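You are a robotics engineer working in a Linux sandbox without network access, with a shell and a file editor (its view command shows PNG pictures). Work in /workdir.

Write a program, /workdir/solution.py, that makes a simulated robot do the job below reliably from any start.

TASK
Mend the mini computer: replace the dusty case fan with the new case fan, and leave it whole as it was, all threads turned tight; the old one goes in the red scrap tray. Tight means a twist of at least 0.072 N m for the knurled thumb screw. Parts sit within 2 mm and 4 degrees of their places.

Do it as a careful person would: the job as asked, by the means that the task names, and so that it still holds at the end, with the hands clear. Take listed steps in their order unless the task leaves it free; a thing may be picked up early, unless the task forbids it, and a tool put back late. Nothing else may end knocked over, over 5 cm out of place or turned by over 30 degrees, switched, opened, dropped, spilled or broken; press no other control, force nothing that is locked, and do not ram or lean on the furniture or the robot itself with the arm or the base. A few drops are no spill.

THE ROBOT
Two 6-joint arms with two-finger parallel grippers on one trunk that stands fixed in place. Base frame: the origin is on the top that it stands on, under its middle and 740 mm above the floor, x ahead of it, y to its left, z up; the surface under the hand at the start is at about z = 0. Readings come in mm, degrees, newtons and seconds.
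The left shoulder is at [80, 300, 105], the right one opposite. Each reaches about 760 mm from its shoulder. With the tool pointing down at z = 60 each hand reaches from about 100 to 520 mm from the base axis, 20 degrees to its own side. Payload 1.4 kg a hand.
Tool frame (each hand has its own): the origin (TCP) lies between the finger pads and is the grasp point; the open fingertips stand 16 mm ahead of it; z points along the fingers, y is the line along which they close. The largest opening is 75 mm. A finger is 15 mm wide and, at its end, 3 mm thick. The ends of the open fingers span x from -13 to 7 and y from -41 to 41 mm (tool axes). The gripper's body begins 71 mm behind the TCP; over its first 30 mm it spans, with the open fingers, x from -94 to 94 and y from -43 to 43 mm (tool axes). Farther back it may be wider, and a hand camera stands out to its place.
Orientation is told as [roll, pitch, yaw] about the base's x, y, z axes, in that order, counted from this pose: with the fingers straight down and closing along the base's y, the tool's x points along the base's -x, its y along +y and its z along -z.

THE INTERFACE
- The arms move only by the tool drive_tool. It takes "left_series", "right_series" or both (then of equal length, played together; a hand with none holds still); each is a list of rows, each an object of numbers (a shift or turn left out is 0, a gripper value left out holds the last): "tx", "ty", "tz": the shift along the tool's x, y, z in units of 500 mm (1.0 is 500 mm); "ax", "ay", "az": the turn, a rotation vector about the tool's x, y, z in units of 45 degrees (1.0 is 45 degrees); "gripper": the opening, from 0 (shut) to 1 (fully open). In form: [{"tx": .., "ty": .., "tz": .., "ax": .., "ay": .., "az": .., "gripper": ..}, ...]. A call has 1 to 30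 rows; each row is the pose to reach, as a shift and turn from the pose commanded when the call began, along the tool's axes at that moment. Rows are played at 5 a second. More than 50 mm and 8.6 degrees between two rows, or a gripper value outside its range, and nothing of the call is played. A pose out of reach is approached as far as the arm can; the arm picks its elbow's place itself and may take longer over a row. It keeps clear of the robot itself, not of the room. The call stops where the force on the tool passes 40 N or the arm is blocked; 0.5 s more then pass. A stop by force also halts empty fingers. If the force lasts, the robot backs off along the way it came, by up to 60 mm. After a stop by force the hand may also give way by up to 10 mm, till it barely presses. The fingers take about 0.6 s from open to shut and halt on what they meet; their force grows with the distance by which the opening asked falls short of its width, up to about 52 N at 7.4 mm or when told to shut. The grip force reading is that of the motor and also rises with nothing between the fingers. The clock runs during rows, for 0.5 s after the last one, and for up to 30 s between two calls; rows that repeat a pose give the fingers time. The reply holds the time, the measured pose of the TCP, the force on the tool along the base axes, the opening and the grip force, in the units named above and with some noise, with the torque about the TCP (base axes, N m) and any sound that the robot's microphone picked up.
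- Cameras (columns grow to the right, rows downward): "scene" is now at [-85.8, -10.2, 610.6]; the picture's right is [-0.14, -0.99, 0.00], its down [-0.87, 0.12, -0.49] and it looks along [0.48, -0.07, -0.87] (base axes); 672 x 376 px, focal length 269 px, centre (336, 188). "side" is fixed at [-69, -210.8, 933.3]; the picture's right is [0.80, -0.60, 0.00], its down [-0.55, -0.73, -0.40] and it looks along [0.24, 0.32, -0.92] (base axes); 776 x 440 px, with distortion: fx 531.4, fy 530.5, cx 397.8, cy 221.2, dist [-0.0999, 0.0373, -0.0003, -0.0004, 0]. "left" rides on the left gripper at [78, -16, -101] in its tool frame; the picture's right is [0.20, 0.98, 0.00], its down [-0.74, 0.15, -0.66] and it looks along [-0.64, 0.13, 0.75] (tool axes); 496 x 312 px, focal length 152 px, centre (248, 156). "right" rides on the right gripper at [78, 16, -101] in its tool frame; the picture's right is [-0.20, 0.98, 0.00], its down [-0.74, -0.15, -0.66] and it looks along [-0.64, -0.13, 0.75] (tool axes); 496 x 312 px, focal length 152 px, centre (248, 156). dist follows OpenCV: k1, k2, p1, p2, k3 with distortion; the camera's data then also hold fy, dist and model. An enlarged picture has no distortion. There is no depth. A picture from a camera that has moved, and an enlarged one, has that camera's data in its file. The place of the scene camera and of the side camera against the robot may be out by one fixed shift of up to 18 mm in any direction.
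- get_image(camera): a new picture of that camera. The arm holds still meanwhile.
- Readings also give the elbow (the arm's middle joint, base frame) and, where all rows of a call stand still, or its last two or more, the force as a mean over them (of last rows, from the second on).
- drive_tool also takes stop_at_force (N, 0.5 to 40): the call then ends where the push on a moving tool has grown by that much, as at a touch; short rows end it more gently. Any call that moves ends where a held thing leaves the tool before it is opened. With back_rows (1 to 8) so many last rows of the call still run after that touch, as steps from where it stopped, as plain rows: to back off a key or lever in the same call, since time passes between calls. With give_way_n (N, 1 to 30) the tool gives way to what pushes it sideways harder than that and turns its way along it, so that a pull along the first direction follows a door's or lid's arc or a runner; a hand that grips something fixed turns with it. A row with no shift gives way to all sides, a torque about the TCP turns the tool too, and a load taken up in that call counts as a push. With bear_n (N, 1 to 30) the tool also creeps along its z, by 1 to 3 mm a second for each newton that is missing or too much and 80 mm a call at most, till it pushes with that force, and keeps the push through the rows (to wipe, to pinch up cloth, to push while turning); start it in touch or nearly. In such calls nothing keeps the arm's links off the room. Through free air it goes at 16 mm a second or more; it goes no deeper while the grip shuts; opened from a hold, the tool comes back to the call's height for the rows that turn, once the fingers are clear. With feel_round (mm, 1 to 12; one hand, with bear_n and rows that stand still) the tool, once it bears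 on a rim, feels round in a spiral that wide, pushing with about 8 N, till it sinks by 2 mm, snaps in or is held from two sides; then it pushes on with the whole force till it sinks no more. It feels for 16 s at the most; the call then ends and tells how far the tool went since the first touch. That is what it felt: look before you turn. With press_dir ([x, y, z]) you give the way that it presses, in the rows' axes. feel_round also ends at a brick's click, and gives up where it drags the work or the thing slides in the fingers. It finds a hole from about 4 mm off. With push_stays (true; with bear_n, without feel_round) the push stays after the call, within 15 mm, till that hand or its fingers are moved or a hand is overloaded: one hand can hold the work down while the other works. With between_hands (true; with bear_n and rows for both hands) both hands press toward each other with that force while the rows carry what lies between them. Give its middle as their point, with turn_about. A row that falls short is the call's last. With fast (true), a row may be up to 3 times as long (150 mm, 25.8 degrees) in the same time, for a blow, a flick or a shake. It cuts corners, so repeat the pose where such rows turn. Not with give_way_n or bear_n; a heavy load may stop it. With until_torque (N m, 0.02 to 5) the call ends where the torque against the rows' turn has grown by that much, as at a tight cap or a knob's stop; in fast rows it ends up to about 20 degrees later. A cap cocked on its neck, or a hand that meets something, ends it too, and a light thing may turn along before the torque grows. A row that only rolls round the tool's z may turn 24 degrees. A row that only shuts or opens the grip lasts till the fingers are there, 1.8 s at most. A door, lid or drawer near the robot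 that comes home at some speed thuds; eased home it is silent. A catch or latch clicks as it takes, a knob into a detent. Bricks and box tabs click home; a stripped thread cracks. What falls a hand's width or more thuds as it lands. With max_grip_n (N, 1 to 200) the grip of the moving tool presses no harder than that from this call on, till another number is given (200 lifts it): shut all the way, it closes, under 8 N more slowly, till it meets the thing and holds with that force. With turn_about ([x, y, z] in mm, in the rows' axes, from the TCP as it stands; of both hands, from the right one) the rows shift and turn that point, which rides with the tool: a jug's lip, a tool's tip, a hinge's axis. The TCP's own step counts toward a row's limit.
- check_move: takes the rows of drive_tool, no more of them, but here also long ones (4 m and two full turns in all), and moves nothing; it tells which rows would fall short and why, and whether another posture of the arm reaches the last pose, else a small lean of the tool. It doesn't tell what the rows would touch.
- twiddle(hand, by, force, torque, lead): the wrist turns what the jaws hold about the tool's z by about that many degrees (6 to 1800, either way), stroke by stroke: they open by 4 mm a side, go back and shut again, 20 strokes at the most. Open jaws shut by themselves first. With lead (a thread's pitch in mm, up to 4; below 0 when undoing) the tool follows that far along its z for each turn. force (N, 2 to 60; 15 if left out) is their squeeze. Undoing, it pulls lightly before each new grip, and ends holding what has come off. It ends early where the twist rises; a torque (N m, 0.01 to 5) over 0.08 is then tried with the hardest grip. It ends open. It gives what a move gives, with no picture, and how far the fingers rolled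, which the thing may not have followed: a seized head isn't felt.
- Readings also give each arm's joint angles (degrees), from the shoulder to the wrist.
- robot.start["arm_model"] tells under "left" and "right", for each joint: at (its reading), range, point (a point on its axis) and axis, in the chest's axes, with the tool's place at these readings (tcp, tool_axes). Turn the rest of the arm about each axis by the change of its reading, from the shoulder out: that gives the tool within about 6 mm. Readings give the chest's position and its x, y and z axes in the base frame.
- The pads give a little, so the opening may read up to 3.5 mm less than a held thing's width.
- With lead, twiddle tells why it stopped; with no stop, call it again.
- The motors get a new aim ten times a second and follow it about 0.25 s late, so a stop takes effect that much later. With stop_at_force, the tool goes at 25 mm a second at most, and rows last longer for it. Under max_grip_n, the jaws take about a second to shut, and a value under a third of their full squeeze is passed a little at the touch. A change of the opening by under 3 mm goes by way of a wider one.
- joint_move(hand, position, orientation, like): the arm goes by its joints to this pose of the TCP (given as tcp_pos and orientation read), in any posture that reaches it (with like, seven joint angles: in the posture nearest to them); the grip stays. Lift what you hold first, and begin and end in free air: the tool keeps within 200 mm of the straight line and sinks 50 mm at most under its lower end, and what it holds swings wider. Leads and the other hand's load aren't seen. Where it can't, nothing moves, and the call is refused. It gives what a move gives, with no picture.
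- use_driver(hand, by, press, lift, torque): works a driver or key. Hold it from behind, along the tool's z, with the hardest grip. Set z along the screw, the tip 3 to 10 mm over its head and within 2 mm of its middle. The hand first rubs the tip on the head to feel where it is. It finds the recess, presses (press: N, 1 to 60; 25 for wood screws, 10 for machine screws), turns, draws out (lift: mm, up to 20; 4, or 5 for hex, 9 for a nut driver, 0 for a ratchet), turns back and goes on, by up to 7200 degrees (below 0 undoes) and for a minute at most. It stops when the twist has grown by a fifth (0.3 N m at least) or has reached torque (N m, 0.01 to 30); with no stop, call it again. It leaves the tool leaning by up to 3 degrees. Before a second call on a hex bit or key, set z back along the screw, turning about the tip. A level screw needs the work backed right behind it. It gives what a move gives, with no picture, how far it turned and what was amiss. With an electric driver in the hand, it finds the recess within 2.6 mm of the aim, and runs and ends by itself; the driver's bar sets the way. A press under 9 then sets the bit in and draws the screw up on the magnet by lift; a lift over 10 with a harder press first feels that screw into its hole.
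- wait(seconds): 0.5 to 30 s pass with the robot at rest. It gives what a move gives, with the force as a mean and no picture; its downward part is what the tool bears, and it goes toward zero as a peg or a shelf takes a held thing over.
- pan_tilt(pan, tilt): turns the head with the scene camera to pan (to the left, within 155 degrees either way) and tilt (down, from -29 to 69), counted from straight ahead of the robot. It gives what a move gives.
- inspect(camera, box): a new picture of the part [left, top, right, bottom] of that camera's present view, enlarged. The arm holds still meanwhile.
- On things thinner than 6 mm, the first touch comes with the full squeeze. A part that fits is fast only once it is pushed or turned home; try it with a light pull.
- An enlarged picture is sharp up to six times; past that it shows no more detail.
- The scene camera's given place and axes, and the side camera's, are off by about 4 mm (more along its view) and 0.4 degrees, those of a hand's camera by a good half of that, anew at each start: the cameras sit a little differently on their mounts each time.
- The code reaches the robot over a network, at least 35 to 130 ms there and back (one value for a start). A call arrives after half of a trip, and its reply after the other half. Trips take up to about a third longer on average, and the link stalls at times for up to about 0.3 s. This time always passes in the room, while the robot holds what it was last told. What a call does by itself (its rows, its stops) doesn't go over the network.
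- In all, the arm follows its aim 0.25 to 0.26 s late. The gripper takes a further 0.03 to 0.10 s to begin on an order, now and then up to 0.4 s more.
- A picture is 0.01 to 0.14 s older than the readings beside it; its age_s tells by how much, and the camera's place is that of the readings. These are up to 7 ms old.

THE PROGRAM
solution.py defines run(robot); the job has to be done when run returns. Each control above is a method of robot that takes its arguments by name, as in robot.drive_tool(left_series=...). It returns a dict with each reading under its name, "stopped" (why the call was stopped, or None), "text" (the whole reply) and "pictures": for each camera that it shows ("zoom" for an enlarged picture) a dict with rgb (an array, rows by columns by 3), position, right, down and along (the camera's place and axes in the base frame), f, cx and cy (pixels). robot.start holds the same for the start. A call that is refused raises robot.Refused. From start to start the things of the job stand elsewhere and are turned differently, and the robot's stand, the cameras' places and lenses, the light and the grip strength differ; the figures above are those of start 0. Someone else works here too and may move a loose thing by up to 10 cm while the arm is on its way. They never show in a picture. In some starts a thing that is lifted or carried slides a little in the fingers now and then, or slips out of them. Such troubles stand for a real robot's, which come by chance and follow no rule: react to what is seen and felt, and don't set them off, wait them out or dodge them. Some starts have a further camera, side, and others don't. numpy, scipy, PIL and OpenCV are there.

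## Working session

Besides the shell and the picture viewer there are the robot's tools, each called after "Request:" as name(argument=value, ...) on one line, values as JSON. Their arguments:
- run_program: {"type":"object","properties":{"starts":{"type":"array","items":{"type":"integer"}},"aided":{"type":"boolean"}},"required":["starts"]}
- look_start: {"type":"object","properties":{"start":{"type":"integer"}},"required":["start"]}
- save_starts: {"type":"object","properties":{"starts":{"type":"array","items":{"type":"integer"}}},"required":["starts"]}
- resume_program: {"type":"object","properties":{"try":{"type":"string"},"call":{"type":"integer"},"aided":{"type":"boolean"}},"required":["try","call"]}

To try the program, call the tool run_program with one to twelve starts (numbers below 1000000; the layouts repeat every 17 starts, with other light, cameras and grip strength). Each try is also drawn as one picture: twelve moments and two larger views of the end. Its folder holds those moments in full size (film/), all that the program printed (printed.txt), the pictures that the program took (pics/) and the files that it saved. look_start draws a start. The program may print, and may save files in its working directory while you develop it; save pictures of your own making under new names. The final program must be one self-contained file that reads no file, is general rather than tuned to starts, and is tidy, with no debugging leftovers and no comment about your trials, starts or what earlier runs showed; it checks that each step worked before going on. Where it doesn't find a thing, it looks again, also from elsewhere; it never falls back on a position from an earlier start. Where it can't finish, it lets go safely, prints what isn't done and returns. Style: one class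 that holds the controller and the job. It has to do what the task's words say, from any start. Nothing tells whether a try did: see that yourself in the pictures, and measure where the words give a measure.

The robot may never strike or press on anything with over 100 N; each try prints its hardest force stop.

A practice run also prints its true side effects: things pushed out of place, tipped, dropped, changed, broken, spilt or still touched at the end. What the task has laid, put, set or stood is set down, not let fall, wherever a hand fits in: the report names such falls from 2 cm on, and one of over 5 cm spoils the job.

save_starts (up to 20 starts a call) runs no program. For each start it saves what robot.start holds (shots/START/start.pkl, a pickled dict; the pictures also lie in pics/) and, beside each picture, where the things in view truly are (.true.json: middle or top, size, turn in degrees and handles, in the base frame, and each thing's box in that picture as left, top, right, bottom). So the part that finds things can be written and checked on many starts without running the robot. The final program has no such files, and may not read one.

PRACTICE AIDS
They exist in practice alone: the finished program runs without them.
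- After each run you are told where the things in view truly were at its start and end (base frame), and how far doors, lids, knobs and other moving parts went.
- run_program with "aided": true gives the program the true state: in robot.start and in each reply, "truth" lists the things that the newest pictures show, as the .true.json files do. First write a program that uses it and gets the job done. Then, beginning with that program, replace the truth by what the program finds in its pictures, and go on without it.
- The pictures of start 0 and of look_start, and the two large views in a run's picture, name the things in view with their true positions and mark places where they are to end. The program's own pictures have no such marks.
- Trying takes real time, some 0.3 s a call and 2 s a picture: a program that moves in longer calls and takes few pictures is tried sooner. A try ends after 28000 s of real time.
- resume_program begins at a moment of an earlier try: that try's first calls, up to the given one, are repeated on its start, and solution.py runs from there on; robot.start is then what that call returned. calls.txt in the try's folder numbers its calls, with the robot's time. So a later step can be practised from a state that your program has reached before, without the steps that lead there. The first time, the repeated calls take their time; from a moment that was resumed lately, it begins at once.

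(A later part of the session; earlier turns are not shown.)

```bash
cd /workdir && cat dev/log.py; cat t29.py; ./L 047_start58/ | grep -n -E "STEP|HOLDS|plan|Trouble" | head -60
```

```text
# ================= development wrapper (not part of the final program)
import pickle, time, os, base64, zlib, traceback
np.set_printoptions(precision=2, suppress=True, linewidth=220)
LOG = open('log.txt', 'w')
D = SimpleNamespace(calls=0, pics=0, clock=0, truth=None, depth=0, views=[], others={}, step=0, lost=0)
def log(*a): print(f'{D.calls:4d} {D.clock:6.0f}', ' ' * D.depth, *a, file=LOG, flush=True)
def ps(T): return f'({T[0,3]:.1f},{T[1,3]:.1f},{T[2,3]:.1f} y{yaw_of(T):.1f} t{tilt_of(T):.1f})'
def short(a):
    if isinstance(a, np.ndarray) and a.shape == (4, 4): return ps(a)
    if isinstance(a, SimpleNamespace): return getattr(a, 'name', None) or getattr(a, 'side', None) or getattr(a, 'camera', None) or short(list(vars(a).values()))
    if isinstance(a, (list, tuple)): return '[' + ','.join(short(x) for x in a) + ']' if len(a) < 6 else f'[{len(a)}]'
    if isinstance(a, float): return f'{a:.2f}'
    return str(a)
KEYS = ('case fan', 'computer', 'thumb', 'duct', 'bridge', 'tray')
def truth():
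    if D.truth: log('TRUTH', '; '.join(f"{t['name'].replace('case fan', '').split()[-1][:5]}{[int(c) for c in t['centre']]}y{t['yaw']:.0f}" + (f"t{t['tilt']}" if t['tilt'] else '') for t in D.truth if 'centre' in t and any(k in t['name'] for k in KEYS)))
class Spy:
    def __init__(s, r): s.r = r; s.start = r.start; s.Refused = r.Refused
    def __getattr__(s, n):
        def f(**k):
            r = getattr(s.r, n)(**k)
            if n != 'check_move' or COUNT_CHECKS: D.calls += 1
            D.clock = r.get('clock', D.clock); D.truth = r.pop('truth', D.truth)
            for t in D.truth or []:
                if 'centre' in t and not any(k in t['name'] for k in KEYS + ('silver', 'nickel')):
                    key = t['name'], t['name'] == 'leaflet' and round(t['centre'][1] / 700)
                    was = D.others.setdefault(key, t['centre'])
                    if norm(np.subtract(was, t['centre'])) > 1.5: log('MOVED', t['name'], was, t['centre']); D.others[key] = t['centre']
            if n == 'check_move' and 'short' in r['text']: log('.', 'check', r['text'][r['text'].find('('):][:90], len(list(k.values())[0]))
            if n == 'drive_tool':
                h = 'left' if 'left_series' in k else 'right'
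                ex = [l for l in r['text'].split('\n') if not l.startswith(('left_', 'right_', 'left joints allow', 'right joints allow', 'chest', 'head', 'clock'))]
                log('.', h[0], len(k[h + '_series']), {a: b for a, b in k.items() if 'series' not in a} or '', r[h + '_tcp_pos'], 'F', r[h + '_force'], 'Tz', r[h + '_wrist_torque'][2], 'o', r[h + '_opening'], ('!! ' + ' '.join(ex)) if ex else '')
            return r
        return f
COUNT_CHECKS = True
_find = find
def find(view, item, guess, *a):
    t = time.process_time(); fit = _find(view, item, guess, *a)
    log('fit', view.n, view.camera, item.name, f'r{a[0]:.0f} share {fit.share:.2f} hits {fit.hits:.0f}/{len(fit.edges)}', ps(fit.pose), 'd', gap(guess, fit.pose).round(1), f'{time.process_time()-t:.1f}s')
    D.views.append((view.n, view.pose.copy(), view.f, view.centre, np.packbits(view.hidden), item.name, guess, a, fit.pose.copy(), fit.edges.astype(np.float32)))
    return fit
class Dev(FanSwap):
    def view(s, *a):
        v = FanSwap.view(s, *a); v.n = D.calls; cv2.imwrite(f'v{v.n:04d}.png', v.rgb[..., ::-1]); return v
    def learn(s, view, fit):
        FanSwap.learn(s, view, fit); log('learn', s.state[SLOTS[view.camera]], s.state[18:])
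    def drive(s, arm, poses, settle=4, **o):
        r = FanSwap.drive(s, arm, poses, settle, **o)
        if settle == 4:
            m = gap(chain(arm, arm.due)[0], chain(arm, arm.links)[0])
            if norm(m) > 4 or D.calls < 8: log('BIGMISS', m, 'joints', arm.links - arm.due, arm.links)
        return r
    def holds(s, item):
        h = list(FanSwap.holds(s, item)); log('HOLDS', *[f'{a.side[0]} y{yaw_of(g):.0f} t{tilt_of(g):.0f}:{c:.1f};' for c, a, g in h]); return h
    def plan(s, item, holds, goals):
        p = FanSwap.plan(s, item, holds, goals)
        if p: log('plan ->', short(p), 'from', ps(item.pose), 'strain %.1f %.1f' % (strain(p.arm, item.pose @ p.grip), strain(p.arm, p.goal @ p.grip)))
        else: log('plan -> None')
        return p
def traced(n):
    g = getattr(FanSwap, n)
    def f(s, *a, **k):
        if n in ENTER: log(n.upper(), *map(short, a), k or '')
        D.depth += 1
        try: r = g(s, *a, **k)
        except Exception as e:
            if not getattr(e, 'told', 0): log('RAISED', n, repr(e)); e.told = 1; truth()
            if n == 'search':
                D.lost += 1
                if D.lost >= 2: raise KeyboardInterrupt
            raise
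        finally: D.depth -= 1
        if r is not None and n != 'feel': log(n, '->', short(r))
        if n in ('glide', 'feel'): log(n, 'HELD' if r else 'miss', gap(a[1], s.tool(a[0])).round(1))
        if n in ('grip_screw', 'twist', 'insert', 'screw_rise', 'set_aside', 'scrap', 'build_in', 'pick', 'steer_screw', 'close_lid'): truth()
        if n == 'wake': log('mount', a[0].mount[:3, 3])
        return r
    setattr(Dev, n, f)
ENTER = 'wake calibrate search pick let_go set_down lower insert close_lid nudge set_aside scrap build_in grip_screw turn_screw undo_screw tighten_screw survey'.split()
for n in ENTER + 'misfit screw_rise glide feel steer_screw twist'.split():
    if hasattr(FanSwap, n): traced(n)
def dump(job):
    d = {k: v for k, v in vars(job).items() if k not in ('robot', 'lenses', 'now', 'steps', 'persist', 'tried', 'tops') and not hasattr(v, 'looks')}
    d['poses'] = {k: v.pose for k, v in vars(job).items() if hasattr(v, 'looks') and k not in ('top', 'robot')}; d['topname'] = job.top.name
    d['lens'] = {k: (v.pose, v.f, v.centre, v.hidden.shape) for k, v in job.lenses.items()}; d['calls'] = D.calls
    return zlib.compress(pickle.dumps(d))
def run(robot):
    if RESUME: robot.start = {**robot.start, 'pictures': {k: dict(rgb=np.zeros((9, 9, 3), np.uint8), position=(0, 0, 0), right=(1, 0, 0), down=(0, 1, 0), along=(0, 0, 1), f=1, cx=1, cy=1) for k in ('left', 'right', 'scene')}}
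    job = Dev(Spy(robot)); first = 0
    if RESUME:
        first = RESUME[0]; d = pickle.loads(zlib.decompress(base64.b64decode(RESUME[1])))
        for k, p in d.pop('poses').items(): getattr(job, k).pose = p
        job.top = job.lid if d.pop('topname') == 'lid' else job.case; D.calls = d.pop('calls')
        job.lenses = {k: SimpleNamespace(pose=p, f=f, centre=c, hidden=np.zeros(s, np.uint8)) for k, (p, f, c, s) in d.pop('lens').items()}
        vars(job).update(d)
    steps = job.steps(); persist = job.persist; count = [first]
    job.steps = lambda: steps[first:LAST]
    def marked(*a):
        D.step = count[0]; D.lost = 0; log('STEP', count[0], steps[count[0]][0]); open(f'state{count[0]}.bin', 'wb').write(dump(job)); count[0] += 1; return persist(*a)
    job.persist = marked
    try: job.run()
    except KeyboardInterrupt: print('dev: gave up')
    except Exception: log(traceback.format_exc()); raise
    finally: log('END'); truth(); open('views.bin', 'wb').write(zlib.compress(pickle.dumps(D.views)))
from mp2 import *
ims=[]
for a in sys.argv[1:]:
    j,item=job_at(a+'/',6); j.map_table(item); H=j.heights
    im=cv2.applyColorMap(np.clip(H*1.8,0,255).astype(np.uint8),cv2.COLORMAP_JET); im[H==0]=255; im[under(item,0)]=(0,0,0)
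    im=cv2.resize(im[5:125,140:275][::-1,::-1],None,fx=4,fy=4,interpolation=cv2.INTER_NEAREST)
    v=j.view(); px=project(v,cv2.resize(TABLE[5:125,140:275],None,fx=4,fy=4))[::-1,::-1].astype(np.float32); ims+=[im,cv2.remap(np.ascontiguousarray(v.rgb[...,::-1]),np.ascontiguousarray(px),None,cv2.INTER_LINEAR)]
    print(a,item.pose[:3,3],yaw_of(item.pose))
    for arm in j.arms.values():
        print(*[f'{arm.side[0]} y{yaw_of(g):.0f} t{tilt_of(g):.0f} roll{wrapped(yaw_of(item.pose@g)-bearing(arm,item.pose[:3,3])[1]):.0f} s{strain(arm,item.pose@g):.1f} c{j.crowding(item,item.pose@g):.1f};' for g in item.grips if strain(arm,item.pose@g)<20])
cv2.imwrite('pics/m.png',np.vstack([np.hstack(ims[k:k+2]) for k in range(0,len(ims),2)]))
1: 0 0 STEP 0 find the things
95: 66 153 STEP 1 undo the thumb screw
184: 181 455 STEP 2 take off the lid
190: 196 455 HOLDS l y-0 t0:0.0; l y-0 t20:6.7; l y-0 t20:6.8;
191: 202 455 plan -> [left,(0.0,0.0,28.0 y-0.0 t0.0),(296.0,344.0,0.0 y-0.0 t0.0)] from (250.9,138.0,52.0 y2.3 t0.0) strain 0.0 0.0
214: 230 503 STEP 3 take out the drive bridge
223: 251 515 HOLDS l y-90 t0:0.0; l y-90 t20:6.7; l y-90 t20:6.8;
224: 287 515 plan -> [left,(0.0,0.0,22.5 y-90.0 t0.0),(424.0,392.0,0.0 y180.0 t0.0)] from (236.8,137.6,42.5 y2.8 t0.6) strain 0.0 0.2
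244: 317 574 STEP 4 take out the air duct
253: 338 587 HOLDS l y-0 t0:0.0; r y180 t0:6.6; l y-0 t20:6.8;
254: 350 587 plan -> [left,(0.0,0.0,19.5 y-0.0 t0.0),(120.0,40.0,0.0 y-90.0 t0.0)] from (256.1,150.0,30.6 y2.4 t0.1) strain 0.0 2.4
274: 377 636 STEP 5 put the dusty fan in the scrap tray
284: 408 650 HOLDS l y-0 t0:0.1; l y-90 t0:1.6; r y180 t0:5.8; l y-0 t20:6.7; l y-0 t20:7.1;
285: 414 650 plan -> [left,(0.0,0.0,19.5 y-0.0 t0.0),(227.6,-61.9,4.0 y2.0 t0.0)] from (226.0,149.3,20.3 y2.5 t0.2) strain 0.1 0.6
308: 447 706 STEP 6 fit the new fan
319: 488 722 HOLDS l y-90 t20:14.4; l y90 t20:19.6;
320: 488 722 plan -> None
321: 536 722 plan -> None
322: 637 722 plan -> [left,(0.0,4.4,18.7 y-90.0 t20.0),(504.0,360.0,0.0 y-0.0 t0.0)] from (7.7,135.6,-0.4 y54.1 t1.0) strain 5.7 2.5
349: 688 811 HOLDS l y-90 t0:2.3; l y90 t0:3.1; l y-0 t20:8.1; l y90 t20:8.9;
350: 706 811 plan -> [left,(0.0,0.0,19.5 y90.0 t0.0),(225.6,148.9,20.6 y-87.6 t0.2)] from (510.2,362.9,-3.2 y0.1 t0.1) strain 3.1 0.1
401: 723 844 STEP 7 fit the air duct
```

```bash
cd /workdir && diff <(sed -n '/def can_move/,/def rest/p' src_037/e_job.py) <(sed -n '/def can_move/,/def rest/p' src/e_job.py); sed -n '/def holds/,/def free_places/p' src_037/e_job.py; cat src/c_vis.py
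```

```text
2,3c2,3
<         poses = self.way(arm, self.tool(arm), poses[0])[::8] + poses
<         aims, joints, _ = self.aims_for(arm, poses[:29] + poses[-1:])
---
>         """Ask the robot about the commands for these poses, and about the last pose itself, where the hand will be."""
>         aims, joints, _ = self.aims_for(arm, poses[::-1 - len(poses) // 29][::-1])
6c6,16
<         return "fall short" not in self.robot.check_move(**{arm.side + "_series": rows_for(arm.aim, aims)})["text"]
---
>         rows = rows_for(arm.aim, aims + poses[-1:])
>         return "fall short" not in self.robot.check_move(**{arm.side + "_series": rows})["text"]
> 
>     def tightness(self, arm, poses):
>         """The cost of getting to these poses and through them: none if the arm has room to spare on all sides."""
>         poses = self.way(arm, self.tool(arm), poses[0])[::-2][::-1] + poses
>         for spare, cost in ((18, 0), (9, 2), (0, 6)):
>             shifts = (-spare, spare, 0), (-spare, -spare, 0), (spare, 0, 0)
>             if all(self.can_move(arm, [frame(shift) @ pose for pose in poses]) for shift in shifts):
>                 return cost
>         return np.inf
    def holds(self, item):
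        """The ways in which a hand can take the item, with their cost; those already tried cost more."""
        for arm in self.arms.values():
            for grip in item.grips:
                hand = item.pose @ grip
                cost = strain(arm, hand) + self.crowding(item, hand) + tilt_of(grip) / 5
                cost += 3 * sum(arm is one and grip is other for one, other in self.tried)
                if cost < 35 and self.can_move(arm, [raised(hand, -6)]):
                    yield cost, arm, grip

    def plan(self, item, holds, goals):
        """The arm, grip and goal with which the item is moved most easily."""
        options = [(cost + strain(arm, goal @ grip) + norm(gap(item.pose, goal)) / 300, arm, grip, goal)
                   for cost, arm, grip in holds for goal in goals]
        least, best = 45, None
        for cost, arm, grip, goal in sorted(options, key=lambda option: option[0]):
            if cost < least and cost + self.crowding(item, goal @ grip) < least:
                way = self.way(arm, item.pose @ grip, goal @ grip, item, inv(grip))
                cost += self.crowding(item, goal @ grip) + max(0, *(pose[2, 3] - HOVER for pose in way)) / 20
                if cost < least and self.can_move(arm, way[::2] + [raised(goal @ grip, -12)]):
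                    least, best = cost - 0.1, (arm, grip, goal)
        if not best:
            raise RuntimeError(f"no hand can take the {item.name} to its place")
        return best

    def free_places(self, item):
# ---------------------------------------------------------------- pictures

def make_view(picture, pose=None):
    """A picture with its camera; `hidden` marks what stands in the way, and steps under `faint` are grain."""
    if pose is None:
        pose = frame(picture["position"], axes=squared(np.c_[picture["right"], picture["down"], picture["along"]]))
    rgb = np.asarray(picture["rgb"])
    smooth = cv2.GaussianBlur(16 * np.sqrt(rgb.astype(np.float32) + 8), (0, 0), 0.9)
    grain = np.median(abs((smooth[:, 2:] - smooth[:, :-2]).sum(axis=2)))
    return SimpleNamespace(rgb=rgb, smooth=smooth, faint=np.clip(grain / 5, 0.2, 0.5), pose=pose, f=picture["f"],
                           centre=np.array([picture["cx"], picture["cy"]]) - 0.5,
                           hidden=np.zeros(rgb.shape[:2], np.uint8))


def project(view, points):
    local = (np.asarray(points, float) - view.pose[:3, 3]) @ view.pose[:3, :3]
    return view.centre + view.f * local[..., :2] / np.maximum(local[..., 2:], 1.0)


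def behind(view, hulls, margin=2):
    """The same view with these convex bodies (lists of corners) marked as standing in the way."""
    hidden = view.hidden.copy()
    for hull in hulls:
        polygon = cv2.convexHull(np.clip(project(view, hull), -9000, 9000).round().astype(np.int32))
        cv2.fillConvexPoly(hidden, polygon, 1)
        cv2.polylines(hidden, [polygon], True, 1, 2 * margin)
    return SimpleNamespace(**{**vars(view), "hidden": hidden})


def in_sight(view, pixels):
    rows, columns = view.hidden.shape
    u, v = np.rint(pixels[..., 0]).astype(int), np.rint(pixels[..., 1]).astype(int)
    inside = (u > 2) & (u < columns - 3) & (v > 2) & (v < rows - 3)
    return inside & (view.hidden[np.clip(v, 0, rows - 1), np.clip(u, 0, columns - 1)] == 0)


def facing(view, pose, edges):
    eye = apply(inv(pose), view.pose[:3, 3])
    return edges[((eye - edges[:, :3]) * edges[:, 9:12]).sum(axis=1) >= 0]


def in_picture(view, pose, edges):
    """Pixels of the edge points, and the unit steps across the edges toward their faces."""
    pixels = project(view, apply(pose, edges[:, :3]))
    along = project(view, apply(pose, edges[:, :3] + 0.1 * edges[:, 3:6])) - pixels
    along /= norm(along, axis=1, keepdims=True) + 1e-9
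    return pixels, np.c_[along[:, 1], -along[:, 0]]


def match_edges(view, pose, edges, reach):
    """For each edge point in sight, the best step of the right colour within `reach` pixels across it."""
    edges = facing(view, pose, edges)
    pixels, across = in_picture(view, pose, edges)
    seen = in_sight(view, pixels)
    edges, pixels, across = edges[seen], pixels[seen], across[seen]
    if not len(edges):
        return edges[:, :3], pixels, across, np.zeros(0)
    offsets = np.arange(-reach - 4, reach + 5.0)
    profile = 0
    for aside in (-1.5, 0, 1.5):
        at = (pixels + aside * across[:, ::-1] * (1, -1))[:, None] + across[:, None] * offsets[:, None]
        colours = cv2.remap(view.smooth, at.astype(np.float32), None, cv2.INTER_LINEAR,
                            borderMode=cv2.BORDER_REPLICATE)
        profile = profile + np.einsum("ijk,ik->ij", colours, edges[:, 6:9]) / 3
    slope = (profile[:, 2:] - profile[:, :-2]) / 2
    before, here, after = slope[:, 2:-4], slope[:, 3:-3], slope[:, 4:-2]
    sharp = here - np.maximum(np.maximum(slope[:, :-6], slope[:, 6:]), 0)    # the slope of a shadow does not count
    offsets = offsets[4:-4]
    merit = np.sqrt(np.clip(sharp, 0, 20)) * (here > before) * (here >= after) * np.exp(-0.7 * (offsets / reach) ** 2)
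    best = np.arange(len(edges)), merit.argmax(axis=1)
    bend = np.minimum(before[best] - 2 * here[best] + after[best], -1e-6)
    found = offsets[best[1]] + np.clip(0.5 * (before[best] - after[best]) / bend, -0.5, 0.5)
    strength = np.clip((sharp[best] / view.faint - 1) / 4, 0, 1) * (merit[best] > 0)
    return edges[:, :3], pixels + across * found[:, None], across, strength


def refine(view, guess, edges, spread, reaches, pose):
    """Fit a model's pose to the picture. `spread` tells how far the guess may be off, per axis."""
    stiffness = 1 / np.square(np.asarray(spread, float))
    for reach in reaches:
        places, pixels, across, strength = match_edges(view, pose, edges, reach)
        for _ in range(3):
            points = apply(pose, places)
            local = (points - view.pose[:3, 3]) @ view.pose[:3, :3]
            depth = np.maximum(local[:, 2:], 1.0)
            pull = view.f / depth * np.c_[across, -(across * local[:, :2] / depth).sum(axis=1)] @ view.pose[:3, :3].T
            slopes = np.c_[pull, np.radians(np.cross(points - pose[:3, 3], pull))]
            misses = ((project(view, points) - pixels) * across).sum(axis=1)
            weights = strength / (1 + (misses / (0.45 * reach)) ** 2) ** 2
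            normal = slopes.T @ (slopes * weights[:, None]) + np.diag(stiffness)
            pose = moved(pose, -np.linalg.solve(normal, slopes.T @ (weights * misses) + stiffness * gap(guess, pose)))
    hits = float((strength * np.exp(-0.5 * misses ** 2)).sum())
    least = (0.25 if spread[0] < 20 else 0.6) * len(facing(view, pose, edges))    # a wide search has to see more
    return SimpleNamespace(pose=pose, edges=edges, hits=hits, doubt=inv(normal), share=hits / max(len(misses), least))


def sweep(view, guess, edges, radius, turns, cell, count):
    """The most promising poses among shifts and turns of the guess within its own plane."""
    edges = edges[::max(1, len(edges) // 110)]
    shifts = int(radius / cell) + 1
    margin = int(norm(edges[:, :2], axis=1).max() / cell) + 3
    x, y = cell * (np.indices((2 * (shifts + margin) + 1,) * 2) - shifts - margin)
    scale = view.f / norm(guess[:3, 3] - view.pose[:3, 3])
    blurred = cv2.GaussianBlur(view.smooth, (0, 0), max(0.3, 0.35 * cell * scale))
    blurred -= cv2.GaussianBlur(view.smooth, (0, 0), max(2.5, 2 * cell * scale))
    kinds, kind_of = np.unique(edges[:, [2, 6, 7, 8]], axis=0, return_inverse=True)
    plans = []
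    for z, *tint in kinds:
        pixels = project(view, apply(guess, np.dstack([x, y, np.full(x.shape, z)])))
        plan = cv2.remap(blurred, pixels.astype(np.float32), None, cv2.INTER_LINEAR) @ np.float32(tint)
        plans.append(np.where(in_sight(view, pixels), plan, np.float32("nan")))
    windows = np.lib.stride_tricks.sliding_window_view(plans, (2 * shifts + 1,) * 2, axis=(1, 2))
    scores = np.zeros((len(turns), *windows.shape[3:]))
    for score, turn in zip(scores, turns):
        rows = facing(view, guess @ frame(yaw=turn), np.c_[edges, kind_of])
        inward = cell * np.cross((0, 0, 1), rows[:, 3:6])
        at = np.rint(apply(frame(yaw=turn), rows[:, :3] + [inward, -inward]) / cell).astype(int) + margin
        inner, outer = windows[rows[:, 12].astype(int), at[..., 0], at[..., 1]]
        score += cv2.patchNaNs(inner - outer).clip(-4, 12).sum(axis=0)
    poses = []
    for _ in range(count):
        k, i, j = np.unravel_index(scores.argmax(), scores.shape)
        poses.append(guess @ frame((cell * (i - shifts), cell * (j - shifts), 0), turns[k]))
        scores[max(0, k - 2):k + 3, max(0, i - 2):i + 3, max(0, j - 2):j + 3] = -np.inf
    return poses


def find(view, item, guess, radius, turn, height, tilt):
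    """The best fit of a thing about a guess that may be off by this much sideways, in yaw, in height and in tilt."""
    cell = float(np.clip(radius / 8, 1.5, 3.0))
    turn = min(turn, item.symmetry / 2)
    turns = np.linspace(-turn, turn, 2 * int(np.radians(turn) * item.size.max() / (4 * cell)) + 3)
    spread = (radius, radius, height, tilt, tilt, turn + 0.1)
    wide = int(np.clip((cell + height / 2) * view.f / norm(guess[:3, 3] - view.pose[:3, 3]) + 2, 4, 16))
    fits = []
    for edges in item.looks:
        starts = [guess]
        for z in (0, -1.5 * height, 1.5 * height):
            starts += sweep(view, raised(guess, z), edges, radius, turns, cell, 2 if radius < 10 else 4)
        roughs = sorted((refine(view, guess, edges, spread, reaches, start) for start in starts
                         for reaches in ((wide, (wide + 3) // 2, 3, 2), (4, 3, 2))), key=lambda fit: -fit.hits)
        poses = [fit.pose for fit in roughs]
        poses = [pose for k, pose in enumerate(poses) if all(norm(gap(pose, better)) > 1 for better in poses[:k])]
        for pose in poses[:3] + [refine(view, guess, edges, spread, (2,), guess).pose]:
            fits.append(refine(view, guess, np.vstack([edges] + item.details), spread, (3, 2, 2), pose))
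    return max(fits, key=lambda fit: fit.hits)
```

```bash
cd /workdir && V=1 ./L 047_start58/ 447 490 | head -70; cat mp2.py; ls runs | tail -30; sed -n 450,490p runs/047_start58/calls.txt | cut -c1-200
```

```text
 447 706 fit 447 left dusty fan r6 share 0.95 hits 179/188 (232.3,-65.8,5.5 y2.1 t0.7) d [1.2 -1.5 0.2 -0. -0.5 -0.1] 0.4s
 447 706 TRUTH new[24,137,5]y52; lid[324,334,11]y-92; screw[262,278,13]y82; dusty[240,-71,9]y-90; tray[240,-70,15]y-90; compu[265,130,29]y-90
 447 706 STEP 6 fit the new fan
 448 708 . l 2 [226.2,-91.9,82.5] F [-0.8,2.8,-3.0] Tz -0.04 o 65.2 
 449 710 . l 7 [225.2,-90.9,112.8] F [-2.8,4.8,-3.4] Tz -0.02 o 65.2 
 449 710 glide miss [-0.2 0.3 -1.1 -0.1 -0. -0.]
 449 710 BUILD_IN new fan 
 449 710 SURVEY 
 450 717 . l 30 [309.9,345.2,191.0] F [-0.3,-0.5,-3.3] Tz 0.05 o 65.2 
 451 722 . l 27 [59.0,651.3,192.6] F [0.7,-1.5,0.5] Tz 0.01 o 65.2 
 452 722 fit 452 scene lid r9 share 0.99 hits 449/648 (301.0,345.4,-1.9 y0.1 t0.1) d [0.1 -0. -0. 0. -0. 0.] 0.4s
 453 722 fit 453 scene computer r9 share 0.94 hits 395/420 (248.0,137.8,0.6 y2.4 t0.2) d [-0. 0. 0. -0. 0.2 -0.] 0.2s
 453 722 learn [-8.06 -17.96 -0.41 -0.06 0.23 2.42] [248.19 137.88 2.42]
 454 722 fit 454 scene scrap tray r9 share 0.99 hits 116/236 (227.8,-62.0,7.4 y2.1 t1.6) d [-3.8 3. 4.1 -0.4 1.5 -0.1] 0.2s
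 455 722 fit 455 scene new fan r9 share 0.28 hits 50/272 (14.4,144.8,-1.8 y53.8 t0.9) d [-6.3 -4.1 -1.1 -0.3 -0.8 2.1] 0.4s
 456 722 fit 456 scene new fan r24 share 0.94 hits 169/272 (7.7,135.6,-0.4 y54.1 t1.0) d [-13. -13.4 0.3 -0.1 -0.1 2.4] 0.5s
 457 722 misfit -> [239.55,22.45]
 459 722 . check (row 22: the arm would meet the robot's body; short by 74.0 mm and 0.0 degrees; no clear p 23
 460 722 . check (row 22: the arm would meet the robot's body; short by 10.0 mm and 0.0 degrees; another po 23
 461 722 . check (row 22: the arm would meet the robot's body; short by 13.0 mm and 0.0 degrees; another po 23
 462 722 . check (row 22: the arm would meet the robot's body; short by 16.0 mm and 0.0 degrees; another po 23
 463 722 . check (row 22: the arm would meet the robot's body; short by 20.0 mm and 0.0 degrees; another po 23
 464 722 . check (row 22: the arm would meet the robot's body; short by 26.0 mm and 0.0 degrees; another po 23
 466 722 . check (row 23: the arm would meet the robot's body; short by 44.0 mm and 0.0 degrees; another po 24
 470 722 . check (row 22: the arm would meet the robot's body; short by 71.0 mm and 1.0 degrees; no clear p 23
 471 722 . check (row 22: the arm would meet the robot's body; short by 60.0 mm and 1.0 degrees; no clear p 23
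 472 722 . check (row 22: the arm would meet the robot's body; short by 42.0 mm and 0.0 degrees; no clear p 23
 474 722 . check (row 21: the arm would meet the robot's body; short by 4.0 mm and 1.0 degrees; no clear po 23
 476 722 . check (row 22: the arm would meet the robot's body; short by 26.0 mm and 0.0 degrees; another po 23
 480 722 . check (row 21: joint 6 at its end (1 is at the shoulder); short by 15.0 mm and 12.0 degrees; no 23
 481 722 . check (row 21: joint 6 at its end (1 is at the shoulder); short by 22.0 mm and 20.0 degrees; no 23
 482 722 . check (row 21: joint 6 at its end (1 is at the shoulder); short by 32.0 mm and 28.0 degrees; no 23
 485 722 . check (row 24: the arm would meet the robot's body; short by 5.0 mm and 1.0 degrees; no clear po 24
 488 722 HOLDS l y-90 t20:14.4; l y90 t20:19.6;
 488 722 plan -> None
 489 722 . check (row 18: the arm would meet the robot's body; short by 39.0 mm and 0.0 degrees; no clear p 19
 490 722 . check (row 18: the arm would meet the robot's body; short by 4.0 mm and 0.0 degrees; no clear po 19
import sys,os,pickle,zlib,glob
src=''.join(open(f).read() for f in sorted(glob.glob('/workdir/src/[a-z]_*.py'))); exec(src)
from lib import grid,loadviews,getview
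np.set_printoptions(precision=2,suppress=True,linewidth=200)
def job_at(run,step):
    """job at the end of the step's find_part"""
    R=loadviews(run); d=pickle.loads(zlib.decompress(open(f'{R[0].d}/state{step}.bin','rb').read()))
    j=FanSwap.__new__(FanSwap)
    j.case,j.lid,j.screw,j.tray=make_case(),make_lid(),make_screw(),make_tray(); j.bridge,j.duct,j.old_fan,j.new_fan=make_bridge(),make_duct(),make_old_fan(),make_new_fan()
    for k,p in d.pop('poses').items(): getattr(j,k).pose=p
    vars(j).update(d); j.tried=[]
    fitted={r.n for r in R}; n=d['calls']+1
    while not(os.path.exists(f'{R[0].d}/v{n:04d}.png') and n not in fitted): n+=1
    p,f,c,s=d['lens']['scene']; rgb=cv2.imread(f'{R[0].d}/v{n:04d}.png')[...,::-1]
    j.view=lambda *a: make_view(dict(rgb=rgb,f=f,cx=c[0]+.5,cy=c[1]+.5),moved(p,j.state[12:18]))
    item={2:j.lid,3:j.bridge,4:j.duct,5:j.old_fan,6:j.new_fan,7:j.duct,8:j.bridge,9:j.lid}[step]
    if item.pose is None: item.pose=j.case.pose@item.seat
    return j,item
def mapim(j):
    H=j.tops; im=cv2.applyColorMap(np.clip(H*1.2,0,255).astype(np.uint8)[::-1,::-1],cv2.COLORMAP_JET); im[H[::-1,::-1]==0]=255; im=cv2.resize(im,None,fx=2,fy=2,interpolation=cv2.INTER_NEAREST)
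    for x in range(0,600,100):
        for y in range(-600,700,100): cv2.circle(im,(int((680-y)*.5),int((600-x)*.5)),2 if x or y else 5,(0,0,0),-1)
    return im
if __name__=='__main__':
    ims=[]
    for a in sys.argv[1:]:
        run,step=a.split(':'); j,item=job_at(run,int(step)); j.map_table(item); ims+=[mapim(j),j.view().rgb[...,::-1]]
    grid(ims,2)
042_start59
043_start62
043_start63
043_start64
043_start65
043_start66
043_start67
043_start68
043_start69
043_start70
043_start73
043_start75
043_start76
044_start58
044_start65
044_start66
044_start75
045_start7
046_start55
046_start58
046_start59
046_start65
046_start66
046_start75
047_start31
047_start58
047_start65
047_start66
047_start73
047_start75
450 716.6 s drive_tool
451 722.5 s drive_tool
452 722.6 s inspect
453 723.1 s inspect
454 723.4 s inspect
455 723.6 s inspect
456 724.2 s inspect
457 724.8 s inspect
458 725.1 s check_move
459 725.2 s check_move
460 725.3 s check_move
461 725.4 s check_move
462 725.5 s check_move
463 725.6 s check_move
464 725.7 s check_move
465 725.8 s check_move
466 725.9 s check_move
467 725.9 s check_move
468 726.0 s check_move
469 726.1 s check_move
470 726.2 s check_move
471 726.3 s check_move
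472 726.4 s check_move
473 726.5 s check_move
474 726.5 s check_move
475 726.6 s check_move
476 726.7 s check_move
477 726.8 s check_move
478 726.9 s check_move
479 726.9 s check_move
480 727.0 s check_move
481 727.1 s check_move
482 727.2 s check_move
483 727.3 s check_move
484 727.4 s check_move
485 727.5 s check_move
486 727.6 s check_move
487 727.7 s check_move
488 727.7 s check_move
489 727.9 s check_move
490 728.0 s check_move
```

```bash
cd /workdir && python t29.py 047_start58 047_start75
```

```text
047_start58 [ 20.74 148.97  -0.73] 51.686221823050715
l y90 t0 roll-114 s12.3 c0.0; l y180 t0 roll-24 s2.6 c0.0; l y-90 t0 roll66 s3.5 c0.0; l y90 t20 roll-114 s9.1 c3.4; l y180 t20 roll-24 s8.9 c0.0; l y-90 t20 roll66 s8.1 c2.7; l y90 t20 roll-114 s13.2 c24.0; l y180 t20 roll-24 s1.9 c24.0; l y-90 t20 roll66 s1.5 c0.0; l y90 t35 roll-114 s7.8 c0.0; l y-90 t35 roll66 s11.8 c3.5; l y90 t35 roll-114 s12.6 c24.0; l y180 t35 roll-24 s2.0 c24.0; l y-90 t35 roll66 s1.2 c9.8;

047_start75 [ 24.53 131.95  -0.11] -38.15043895685576
l y-0 t0 roll64 s3.1 c0.0; l y180 t0 roll-116 s9.8 c0.0; l y-90 t0 roll-26 s2.8 c15.7; l y-0 t20 roll64 s6.1 c0.0; l y90 t20 roll154 s18.9 c0.0; l y180 t20 roll-116 s7.9 c0.0; l y-90 t20 roll-26 s6.4 c9.6; l y-0 t20 roll64 s2.1 c0.0; l y180 t20 roll-116 s10.9 c24.0; l y-90 t20 roll-26 s2.7 c24.0; l y-0 t35 roll64 s8.9 c0.0; l y90 t35 roll154 s19.7 c0.9; l y180 t35 roll-116 s7.7 c0.0; l y-90 t35 roll-26 s16.2 c0.0; l y-0 t35 roll64 s2.0 c12.0; l y180 t35 roll-116 s10.9 c24.0; l y-90 t35 roll-26 s3.0 c24.0;
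```

```bash
cd /workdir && V=1 ./L 047_start58/ 660 730 | grep -v "\. check" | head -100; cat runs/047_start58/printed.txt; grep -m2 TRUTH runs/047_start58/log.txt
```

```text
 660 789 . l 4 {'stop_at_force': 22} [534.1,348.5,41.4] F [-0.8,-0.7,1.6] Tz 0.04 o 49.3 
 661 790 . l 4 {'stop_at_force': 22} [533.6,348.4,35.1] F [1.1,-0.4,2.0] Tz 0.04 o 49.3 
 662 792 . l 4 {'stop_at_force': 22} [535.1,348.5,29.7] F [0.3,-0.9,1.5] Tz 0.05 o 49.3 
 663 793 . l 4 {'stop_at_force': 22} [535.2,348.3,24.0] F [0.3,-0.2,1.9] Tz 0.08 o 49.3 
 664 794 . l 4 {'stop_at_force': 22} [534.8,348.4,21.6] F [-2.4,-1.6,8.6] Tz 0.06 o 49.3 
 665 796 . l 3 {'stop_at_force': 22} [534.7,348.8,20.6] F [4.2,1.0,16.8] Tz 0.03 o 49.3 
 665 796 feel HELD [1.1 0. 7. -0.1 -0.2 -0.]
 665 796 LET_GO left 
 666 797 . l 5 [535.4,349.7,26.0] F [-10.1,-2.2,-1.2] Tz 0.09 o 49.3 
 667 798 . l 2 [535.5,350.0,26.0] F [-2.2,-0.5,0.7] Tz 0.04 o 59.4 
 668 800 . l 9 [534.3,350.4,77.0] F [-10.4,-2.6,-2.8] Tz 0.06 o 59.4 
 668 800 glide miss [0.8 0.6 0.8 0.1 -0.2 -0.3]
 669 800 fit 669 left new fan r6 share 0.95 hits 172/272 (508.2,360.6,-3.2 y-0.3 t0.7) d [1.9 -0.2 -2.5 0.4 1. -0.2] 0.4s
 669 800 misfit -> [354.79,22.88]
 669 800 SURVEY 
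 670 808 . l 30 [211.9,563.8,192.5] F [-1.7,-3.2,-3.5] Tz -0.07 o 59.4 
 671 811 . l 16 [61.1,651.7,192.2] F [-0.6,-2.8,-1.3] Tz -0.04 o 59.4 
 672 811 fit 672 scene lid r9 share 0.99 hits 449/648 (301.0,345.4,-1.9 y0.1 t0.1) d [0. 0. -0. 0. -0. -0.] 0.4s
 673 811 fit 673 scene computer r9 share 0.94 hits 395/420 (248.0,137.8,0.5 y2.4 t0.2) d [-0. 0. 0. -0. 0.2 -0.] 0.2s
 673 811 learn [-8.21 -17.99 -0.57 -0.06 0.21 2.42] [248.2 137.89 2.42]
 674 811 fit 674 scene scrap tray r9 share 0.99 hits 116/236 (227.6,-61.9,7.5 y2.0 t1.7) d [-0.1 0. 0.1 -0.5 1.6 -0.] 0.1s
 675 811 fit 675 scene new fan r9 share 0.98 hits 176/272 (510.2,362.9,-3.2 y0.1 t0.1) d [2. 2.3 -0. -0.3 -0.5 0.3] 0.4s
 676 811 misfit -> [357.55,22.71]
 688 811 HOLDS l y-90 t0:2.3; l y90 t0:3.1; l y-0 t20:8.1; l y90 t20:8.9;
 706 811 plan -> [left,(0.0,0.0,19.5 y90.0 t0.0),(225.6,148.9,20.6 y-87.6 t0.2)] from (510.2,362.9,-3.2 y0.1 t0.1) strain 3.1 0.1
 706 811 PICK left new fan (0.0,0.0,19.5 y90.0 t0.0) 
 707 817 . l 2 [60.3,652.1,190.8] F [-0.2,8.2,3.9] Tz -0.02 o 61.3 
 708 824 . l 30 [439.8,409.7,194.1] F [-6.5,-1.7,-5.3] Tz -0.06 o 61.3 
 709 827 . l 15 [554.4,349.8,116.4] F [-7.9,-1.3,-3.8] Tz 0.05 o 61.3 
 709 827 BIGMISS [19.6 3.43 1.7 0.95 -4.67 -0.07] joints [0.05 -0.07 0.35 -5.04 0.07 -0.04] [-10.52 45.7 43.18 78.46 90.78 75.76]
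 709 827 RAISED pick RuntimeError('the left arm fell short')
 709 827 TRUTH new[532,343,5]y-2; duct[132,38,5]y178; bridg[450,376,7]y89; lid[324,334,11]y-92; screw[262,278,13]y82; dusty[240,-71,9]y-90
 709 827 BUILD_IN new fan 
 709 827 SURVEY 
 710 828 . l 30 [575.0,356.0,162.7] F [-5.0,-1.1,-8.7] Tz 0.0 o 61.3 !! left hand out of reach,approached as far as the arm can: row 3 (row 3: joint 4 at its end (1 is at the shoulder); short by 24.0 mm and 2.0
 710 828 BIGMISS [513.07 -297.82 -30.46 -7.07 -21.22 -3.5] joints [78.52 25.28 -28.88 -5.85 -0.33 77.17] [-10.66 44.76 36.27 77.65 90.49 76.09]
 711 829 . l 7 [553.4,351.6,146.3] F [-8.4,-2.1,-8.5] Tz 0.01 o 61.3 !! left hand out of reach,approached as far as the arm can: row 2 (row 2: joint 4 at its end (1 is at the shoulder); short by 16.0 mm and 5.0
 711 829 BIGMISS [-0.14 0.14 29.11 0.27 -3.61 0.37] joints [-0.14 -3.19 -0.48 0.07 -0.33 0.32] [-10.66 42.51 42.7 78.53 90.45 76.09]
 711 829 RAISED survey RuntimeError("the left arm's way is barred: out of reach")
 711 829 TRUTH new[532,343,5]y-2; duct[132,38,5]y178; bridg[450,376,7]y89; lid[324,334,11]y-92; screw[262,278,13]y82; dusty[240,-71,9]y-90
 711 829 BUILD_IN new fan 
 711 829 SURVEY 
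 712 830 . l 30 [554.8,351.7,147.2] F [8.3,1.1,-1.3] Tz 0.0 o 61.3 !! left hand out of reach,approached as far as the arm can: row 1 (row 1: joint 4 at its end (1 is at the shoulder); short by 13.0 mm and 0.0 d
 712 830 BIGMISS [493.21 -301.73 -44.78 -8.14 -16.46 -3.04] joints [78.52 23.46 -23.56 -4.47 -0.39 77.17] [-10.66 42.94 41.59 79.03 90.43 76.09]
 713 832 . l 5 [551.3,350.3,147.6] F [6.5,1.2,-2.1] Tz -0.03 o 61.3 
 713 832 RAISED survey RuntimeError("the left arm's way is barred: out of reach")
 713 832 TRUTH new[532,343,5]y-2; duct[132,38,5]y178; bridg[450,376,7]y89; lid[324,334,11]y-92; screw[262,278,13]y82; dusty[240,-71,9]y-90
 713 832 BUILD_IN new fan 
 713 832 SURVEY 
 714 833 . l 30 [550.7,350.5,153.5] F [-5.0,-1.4,-7.4] Tz 0.02 o 61.3 !! left hand out of reach,approached as far as the arm can: row 1 (row 1: joint 4 at its end (1 is at the shoulder); short by 9.0 mm and 1.0
 714 833 BIGMISS [489.22 -302.48 -39.31 -8.1 -16.68 -3.06] joints [78.52 22.11 -22.47 -4.43 -0.39 77.17] [-10.66 41.6 42.68 79.07 90.43 76.09]
 715 834 . l 5 [547.8,349.7,148.1] F [-0.7,-0.8,-2.0] Tz -0.03 o 61.3 
 715 834 RAISED survey RuntimeError("the left arm's way is barred: out of reach")
 715 834 TRUTH new[532,343,5]y-2; duct[132,38,5]y178; bridg[450,376,7]y89; lid[324,334,11]y-92; screw[262,278,13]y82; dusty[240,-71,9]y-90
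 715 834 BUILD_IN new fan 
 715 834 SURVEY 
 716 835 . l 30 [544.7,348.4,152.5] F [7.4,1.4,-0.5] Tz -0.04 o 61.3 !! left hand out of reach,approached as far as the arm can: row 1 (row 1: joint 4 at its end (1 is at the shoulder); short by 11.0 mm and 0.0
 716 835 BIGMISS [483.15 -303.65 -40.27 -8.32 -15.69 -2.88] joints [78.52 21.27 -21.03 -4.01 -0.39 77.24] [-10.66 40.76 44.12 79.49 90.42 76.16]
 717 837 . l 5 [549.3,351.0,149.5] F [-1.2,-1.4,-3.2] Tz 0.02 o 61.3 
 717 837 RAISED survey RuntimeError("the left arm's way is barred: out of reach")
 717 837 TRUTH new[532,343,5]y-2; duct[132,38,5]y178; bridg[450,376,7]y89; lid[324,334,11]y-92; screw[262,278,13]y82; dusty[240,-71,9]y-90
 717 837 BUILD_IN new fan 
 717 837 SURVEY 
 718 838 . l 30 [554.3,352.4,160.3] F [-1.9,-1.5,-3.9] Tz 0.01 o 61.3 !! left hand out of reach,approached as far as the arm can: row 1 (row 1: joint 4 at its end (1 is at the shoulder); short by 15.0 mm and 1.
 718 838 BIGMISS [492.7 -301.31 -31.69 -8.03 -18.07 -2.93] joints [78.38 22.19 -24.07 -4.27 -0.61 77.33] [-10.79 41.68 41.08 79.23 90.21 76.25]
 719 839 . l 5 [542.2,347.3,149.7] F [-9.3,-2.0,-8.5] Tz -0.03 o 61.3 
 719 839 BIGMISS [-6.64 -1.4 -0.42 -0.4 0.97 0.03] joints [-0.06 -1.01 1.65 0.38 -0.22 0.03] [-10.71 40.61 44.9 79.61 90.21 76.28]
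 719 839 RAISED survey RuntimeError("the left arm's way is barred: out of reach")
 719 839 TRUTH new[532,343,5]y-2; duct[132,38,5]y178; bridg[450,376,7]y89; lid[324,334,11]y-92; screw[262,278,13]y82; dusty[240,-71,9]y-90; compu[265,130,29]y-90
 719 839 BUILD_IN new fan 
 719 839 SURVEY 
 720 840 . l 30 [542.3,347.4,152.4] F [6.1,1.8,-1.5] Tz -0.01 o 61.3 !! left hand out of reach,approached as far as the arm can: row 1 (row 1: joint 4 at its end (1 is at the shoulder); short by 18.0 mm and 1.0
 720 840 BIGMISS [480.64 -304.29 -40.48 -8.64 -15.29 -2.7] joints [78.46 20.99 -20.56 -3.72 -0.61 77.36] [-10.71 40.47 44.59 79.78 90.21 76.28]
 721 842 . l 5 [535.5,347.3,145.0] F [8.5,1.4,-0.9] Tz -0.01 o 61.3 
 721 842 BIGMISS [-6.54 -1.24 -4.66 -0.28 1.5 -0.] joints [0. -0.56 1.77 0.32 0. -0.] [-10.71 40.05 46.67 79.93 90.21 76.28]
 721 842 RAISED survey RuntimeError("the left arm's way is barred: out of reach")
 721 842 TRUTH new[532,343,5]y-2; duct[132,38,5]y178; bridg[450,376,7]y89; lid[324,334,11]y-92; screw[262,278,13]y82; dusty[240,-71,9]y-90; compu[265,130,29]y-90
 721 842 BUILD_IN new fan 
 721 842 SURVEY 
 722 842 . l 30 [533.5,347.3,150.9] F [9.1,2.2,-0.3] Tz -0.05 o 61.3 !! left hand out of reach,approached as far as the arm can: row 1 (row 1: joint 4 at its end (1 is at the shoulder); short by 9.0 mm and 1.0 
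 722 842 BIGMISS [472.1 -305.91 -41.84 -8.9 -14. -2.57] joints [78.46 19.68 -18.28 -3.38 -0.61 77.36] [-10.71 39.17 46.87 80.12 90.21 76.28]
 723 844 . l 5 [534.8,347.4,147.2] F [-11.1,-2.4,-8.3] Tz -0.05 o 61.3 
 723 844 RAISED survey RuntimeError("the left arm's way is barred: out of reach")
 723 844 TRUTH new[532,343,5]y-2; duct[132,38,5]y178; bridg[450,376,7]y89; lid[324,334,11]y-92; screw[262,278,13]y82; dusty[240,-71,9]y-90; compu[265,130,29]y-90
 723 844 STEP 7 fit the air duct
 724 845 . l 30 [538.6,348.0,154.6] F [-2.3,0.2,-5.0] Tz -0.06 o 61.3 !! left hand out of reach,approached as far as the arm can: row 1 (row 1: joint 4 at its end (1 is at the shoulder); short by 11.0 mm and 0.
 724 845 BIGMISS [476.6 -305.08 -37.58 -8.7 -15.09 -2.55] joints [78.46 20.09 -19.76 -3.4 -0.61 77.48] [-10.71 39.58 45.39 80.1 90.21 76.4]
 725 846 . l 5 [527.9,345.6,144.4] F [7.7,1.1,0.0] Tz -0.02 o 61.3 
 725 846 BIGMISS [-6.26 -1.3 -3.48 -0.3 1.28 0.11] joints [0. -0.67 1.73 0.25 -0.03 0.12] [-10.71 38.91 48.57 80.35 90.18 76.5]
 726 847 . l 30 [526.4,345.8,148.7] F [0.0,-0.1,-6.0] Tz -0.02 o 61.3 !! left hand out of reach,approached as far as the arm can: row 1 (row 1: joint 4 at its end (1 is at the shoulder); short by 9.0 mm and 1.0
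 726 847 BIGMISS [464.87 -307.6 -44.26 -9.31 -12.67 -2.21] joints [78.46 18.88 -16.58 -2.86 -0.71 77.59] [-10.71 38.36 48.57 80.64 90.11 76.51]
 727 849 . l 5 [524.3,345.1,143.9] F [4.9,1.2,-0.7] Tz -0.02 o 61.3 
 727 849 BIGMISS [-4.03 -1.02 -0.54 -0.21 0.62 -0.] joints [0. -0.55 0.96 0.24 -0.08 0.02] [-10.71 38.36 49.52 80.59 90.09 76.51]
 728 850 . l 30 [524.5,345.6,150.3] F [8.7,1.1,-0.7] Tz -0.03 o 61.3 !! left hand out of reach,approached as far as the arm can: row 1 (row 1: joint 4 at its end (1 is at the shoulder); short by 11.0 mm and 1.0
 728 850 BIGMISS [462.99 -308.01 -42.67 -9.6 -12.67 -2.1] joints [78.36 18.42 -16.15 -2.76 -1. 77.63] [-10.81 37.91 48.99 80.74 89.82 76.55]
 729 851 . l 5 [518.1,341.6,140.0] F [7.6,2.5,0.1] Tz -0.05 o 61.3 
 729 851 BIGMISS [-6.12 -1.94 -3.82 -0.52 1.25 0.03] joints [-0. -0.62 1.79 0.16 -0.27 0.08] [-10.72 37.74 51.32 80.74 89.82 76.59]
 730 852 . l 30 [521.9,343.6,150.0] F [6.8,1.8,-1.7] Tz -0.02 o 61.3 !! left hand out of reach,approached as far as the arm can: row 1 (row 1: joint 4 at its end (1 is at the shoulder); short by 12.0 mm and 1.0
 730 852 BIGMISS [460.35 -309.3 -42.89 -9.7 -12.29 -2.11] joints [78.45 18. -15.47 -2.63 -1. 77.67] [-10.72 37.49 49.68 80.87 89.82 76.59]
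Trouble: the left arm fell short.
Trouble: the left arm's way is barred: out of reach.
Trouble: the left arm's way is barred: out of reach.
Trouble: the left arm's way is barred: out of reach.
Trouble: the left arm's way is barred: out of reach.
Trouble: the left arm's way is barred: out of reach.
Trouble: the left arm's way is barred: out of reach.
Trouble: the left arm's way is barred: out of reach.
Trouble: the left arm's way is barred: out of reach.
Trouble: the left arm's way is barred: out of reach.
Trouble: the left arm's way is barred: out of reach.
Trouble: the left arm's way is barred: out of reach.
Trouble: the left arm's way is barred: out of reach.
Trouble: the left arm's way is barred: out of reach.
Trouble: the left arm's way is barred: out of reach.
Trouble: the left arm's way is barred: out of reach.
Not done: fit the new fan; fit the air duct; fit the drive bridge; fit the lid; tighten the thumb screw; look the work over.
  81    179    TRUTH new[24, 137, 5]y52; lid[265, 130, 63]y-90; screw[206, 71, 63]y-90; compu[265, 130, 29]y-90; tray[240, -70, 15]y-90
  88    198    TRUTH new[24, 137, 5]y52; lid[265, 130, 63]y-90; screw[206, 71, 63]y88; compu[265, 130, 29]y-90; tray[240, -70, 15]y-90
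```

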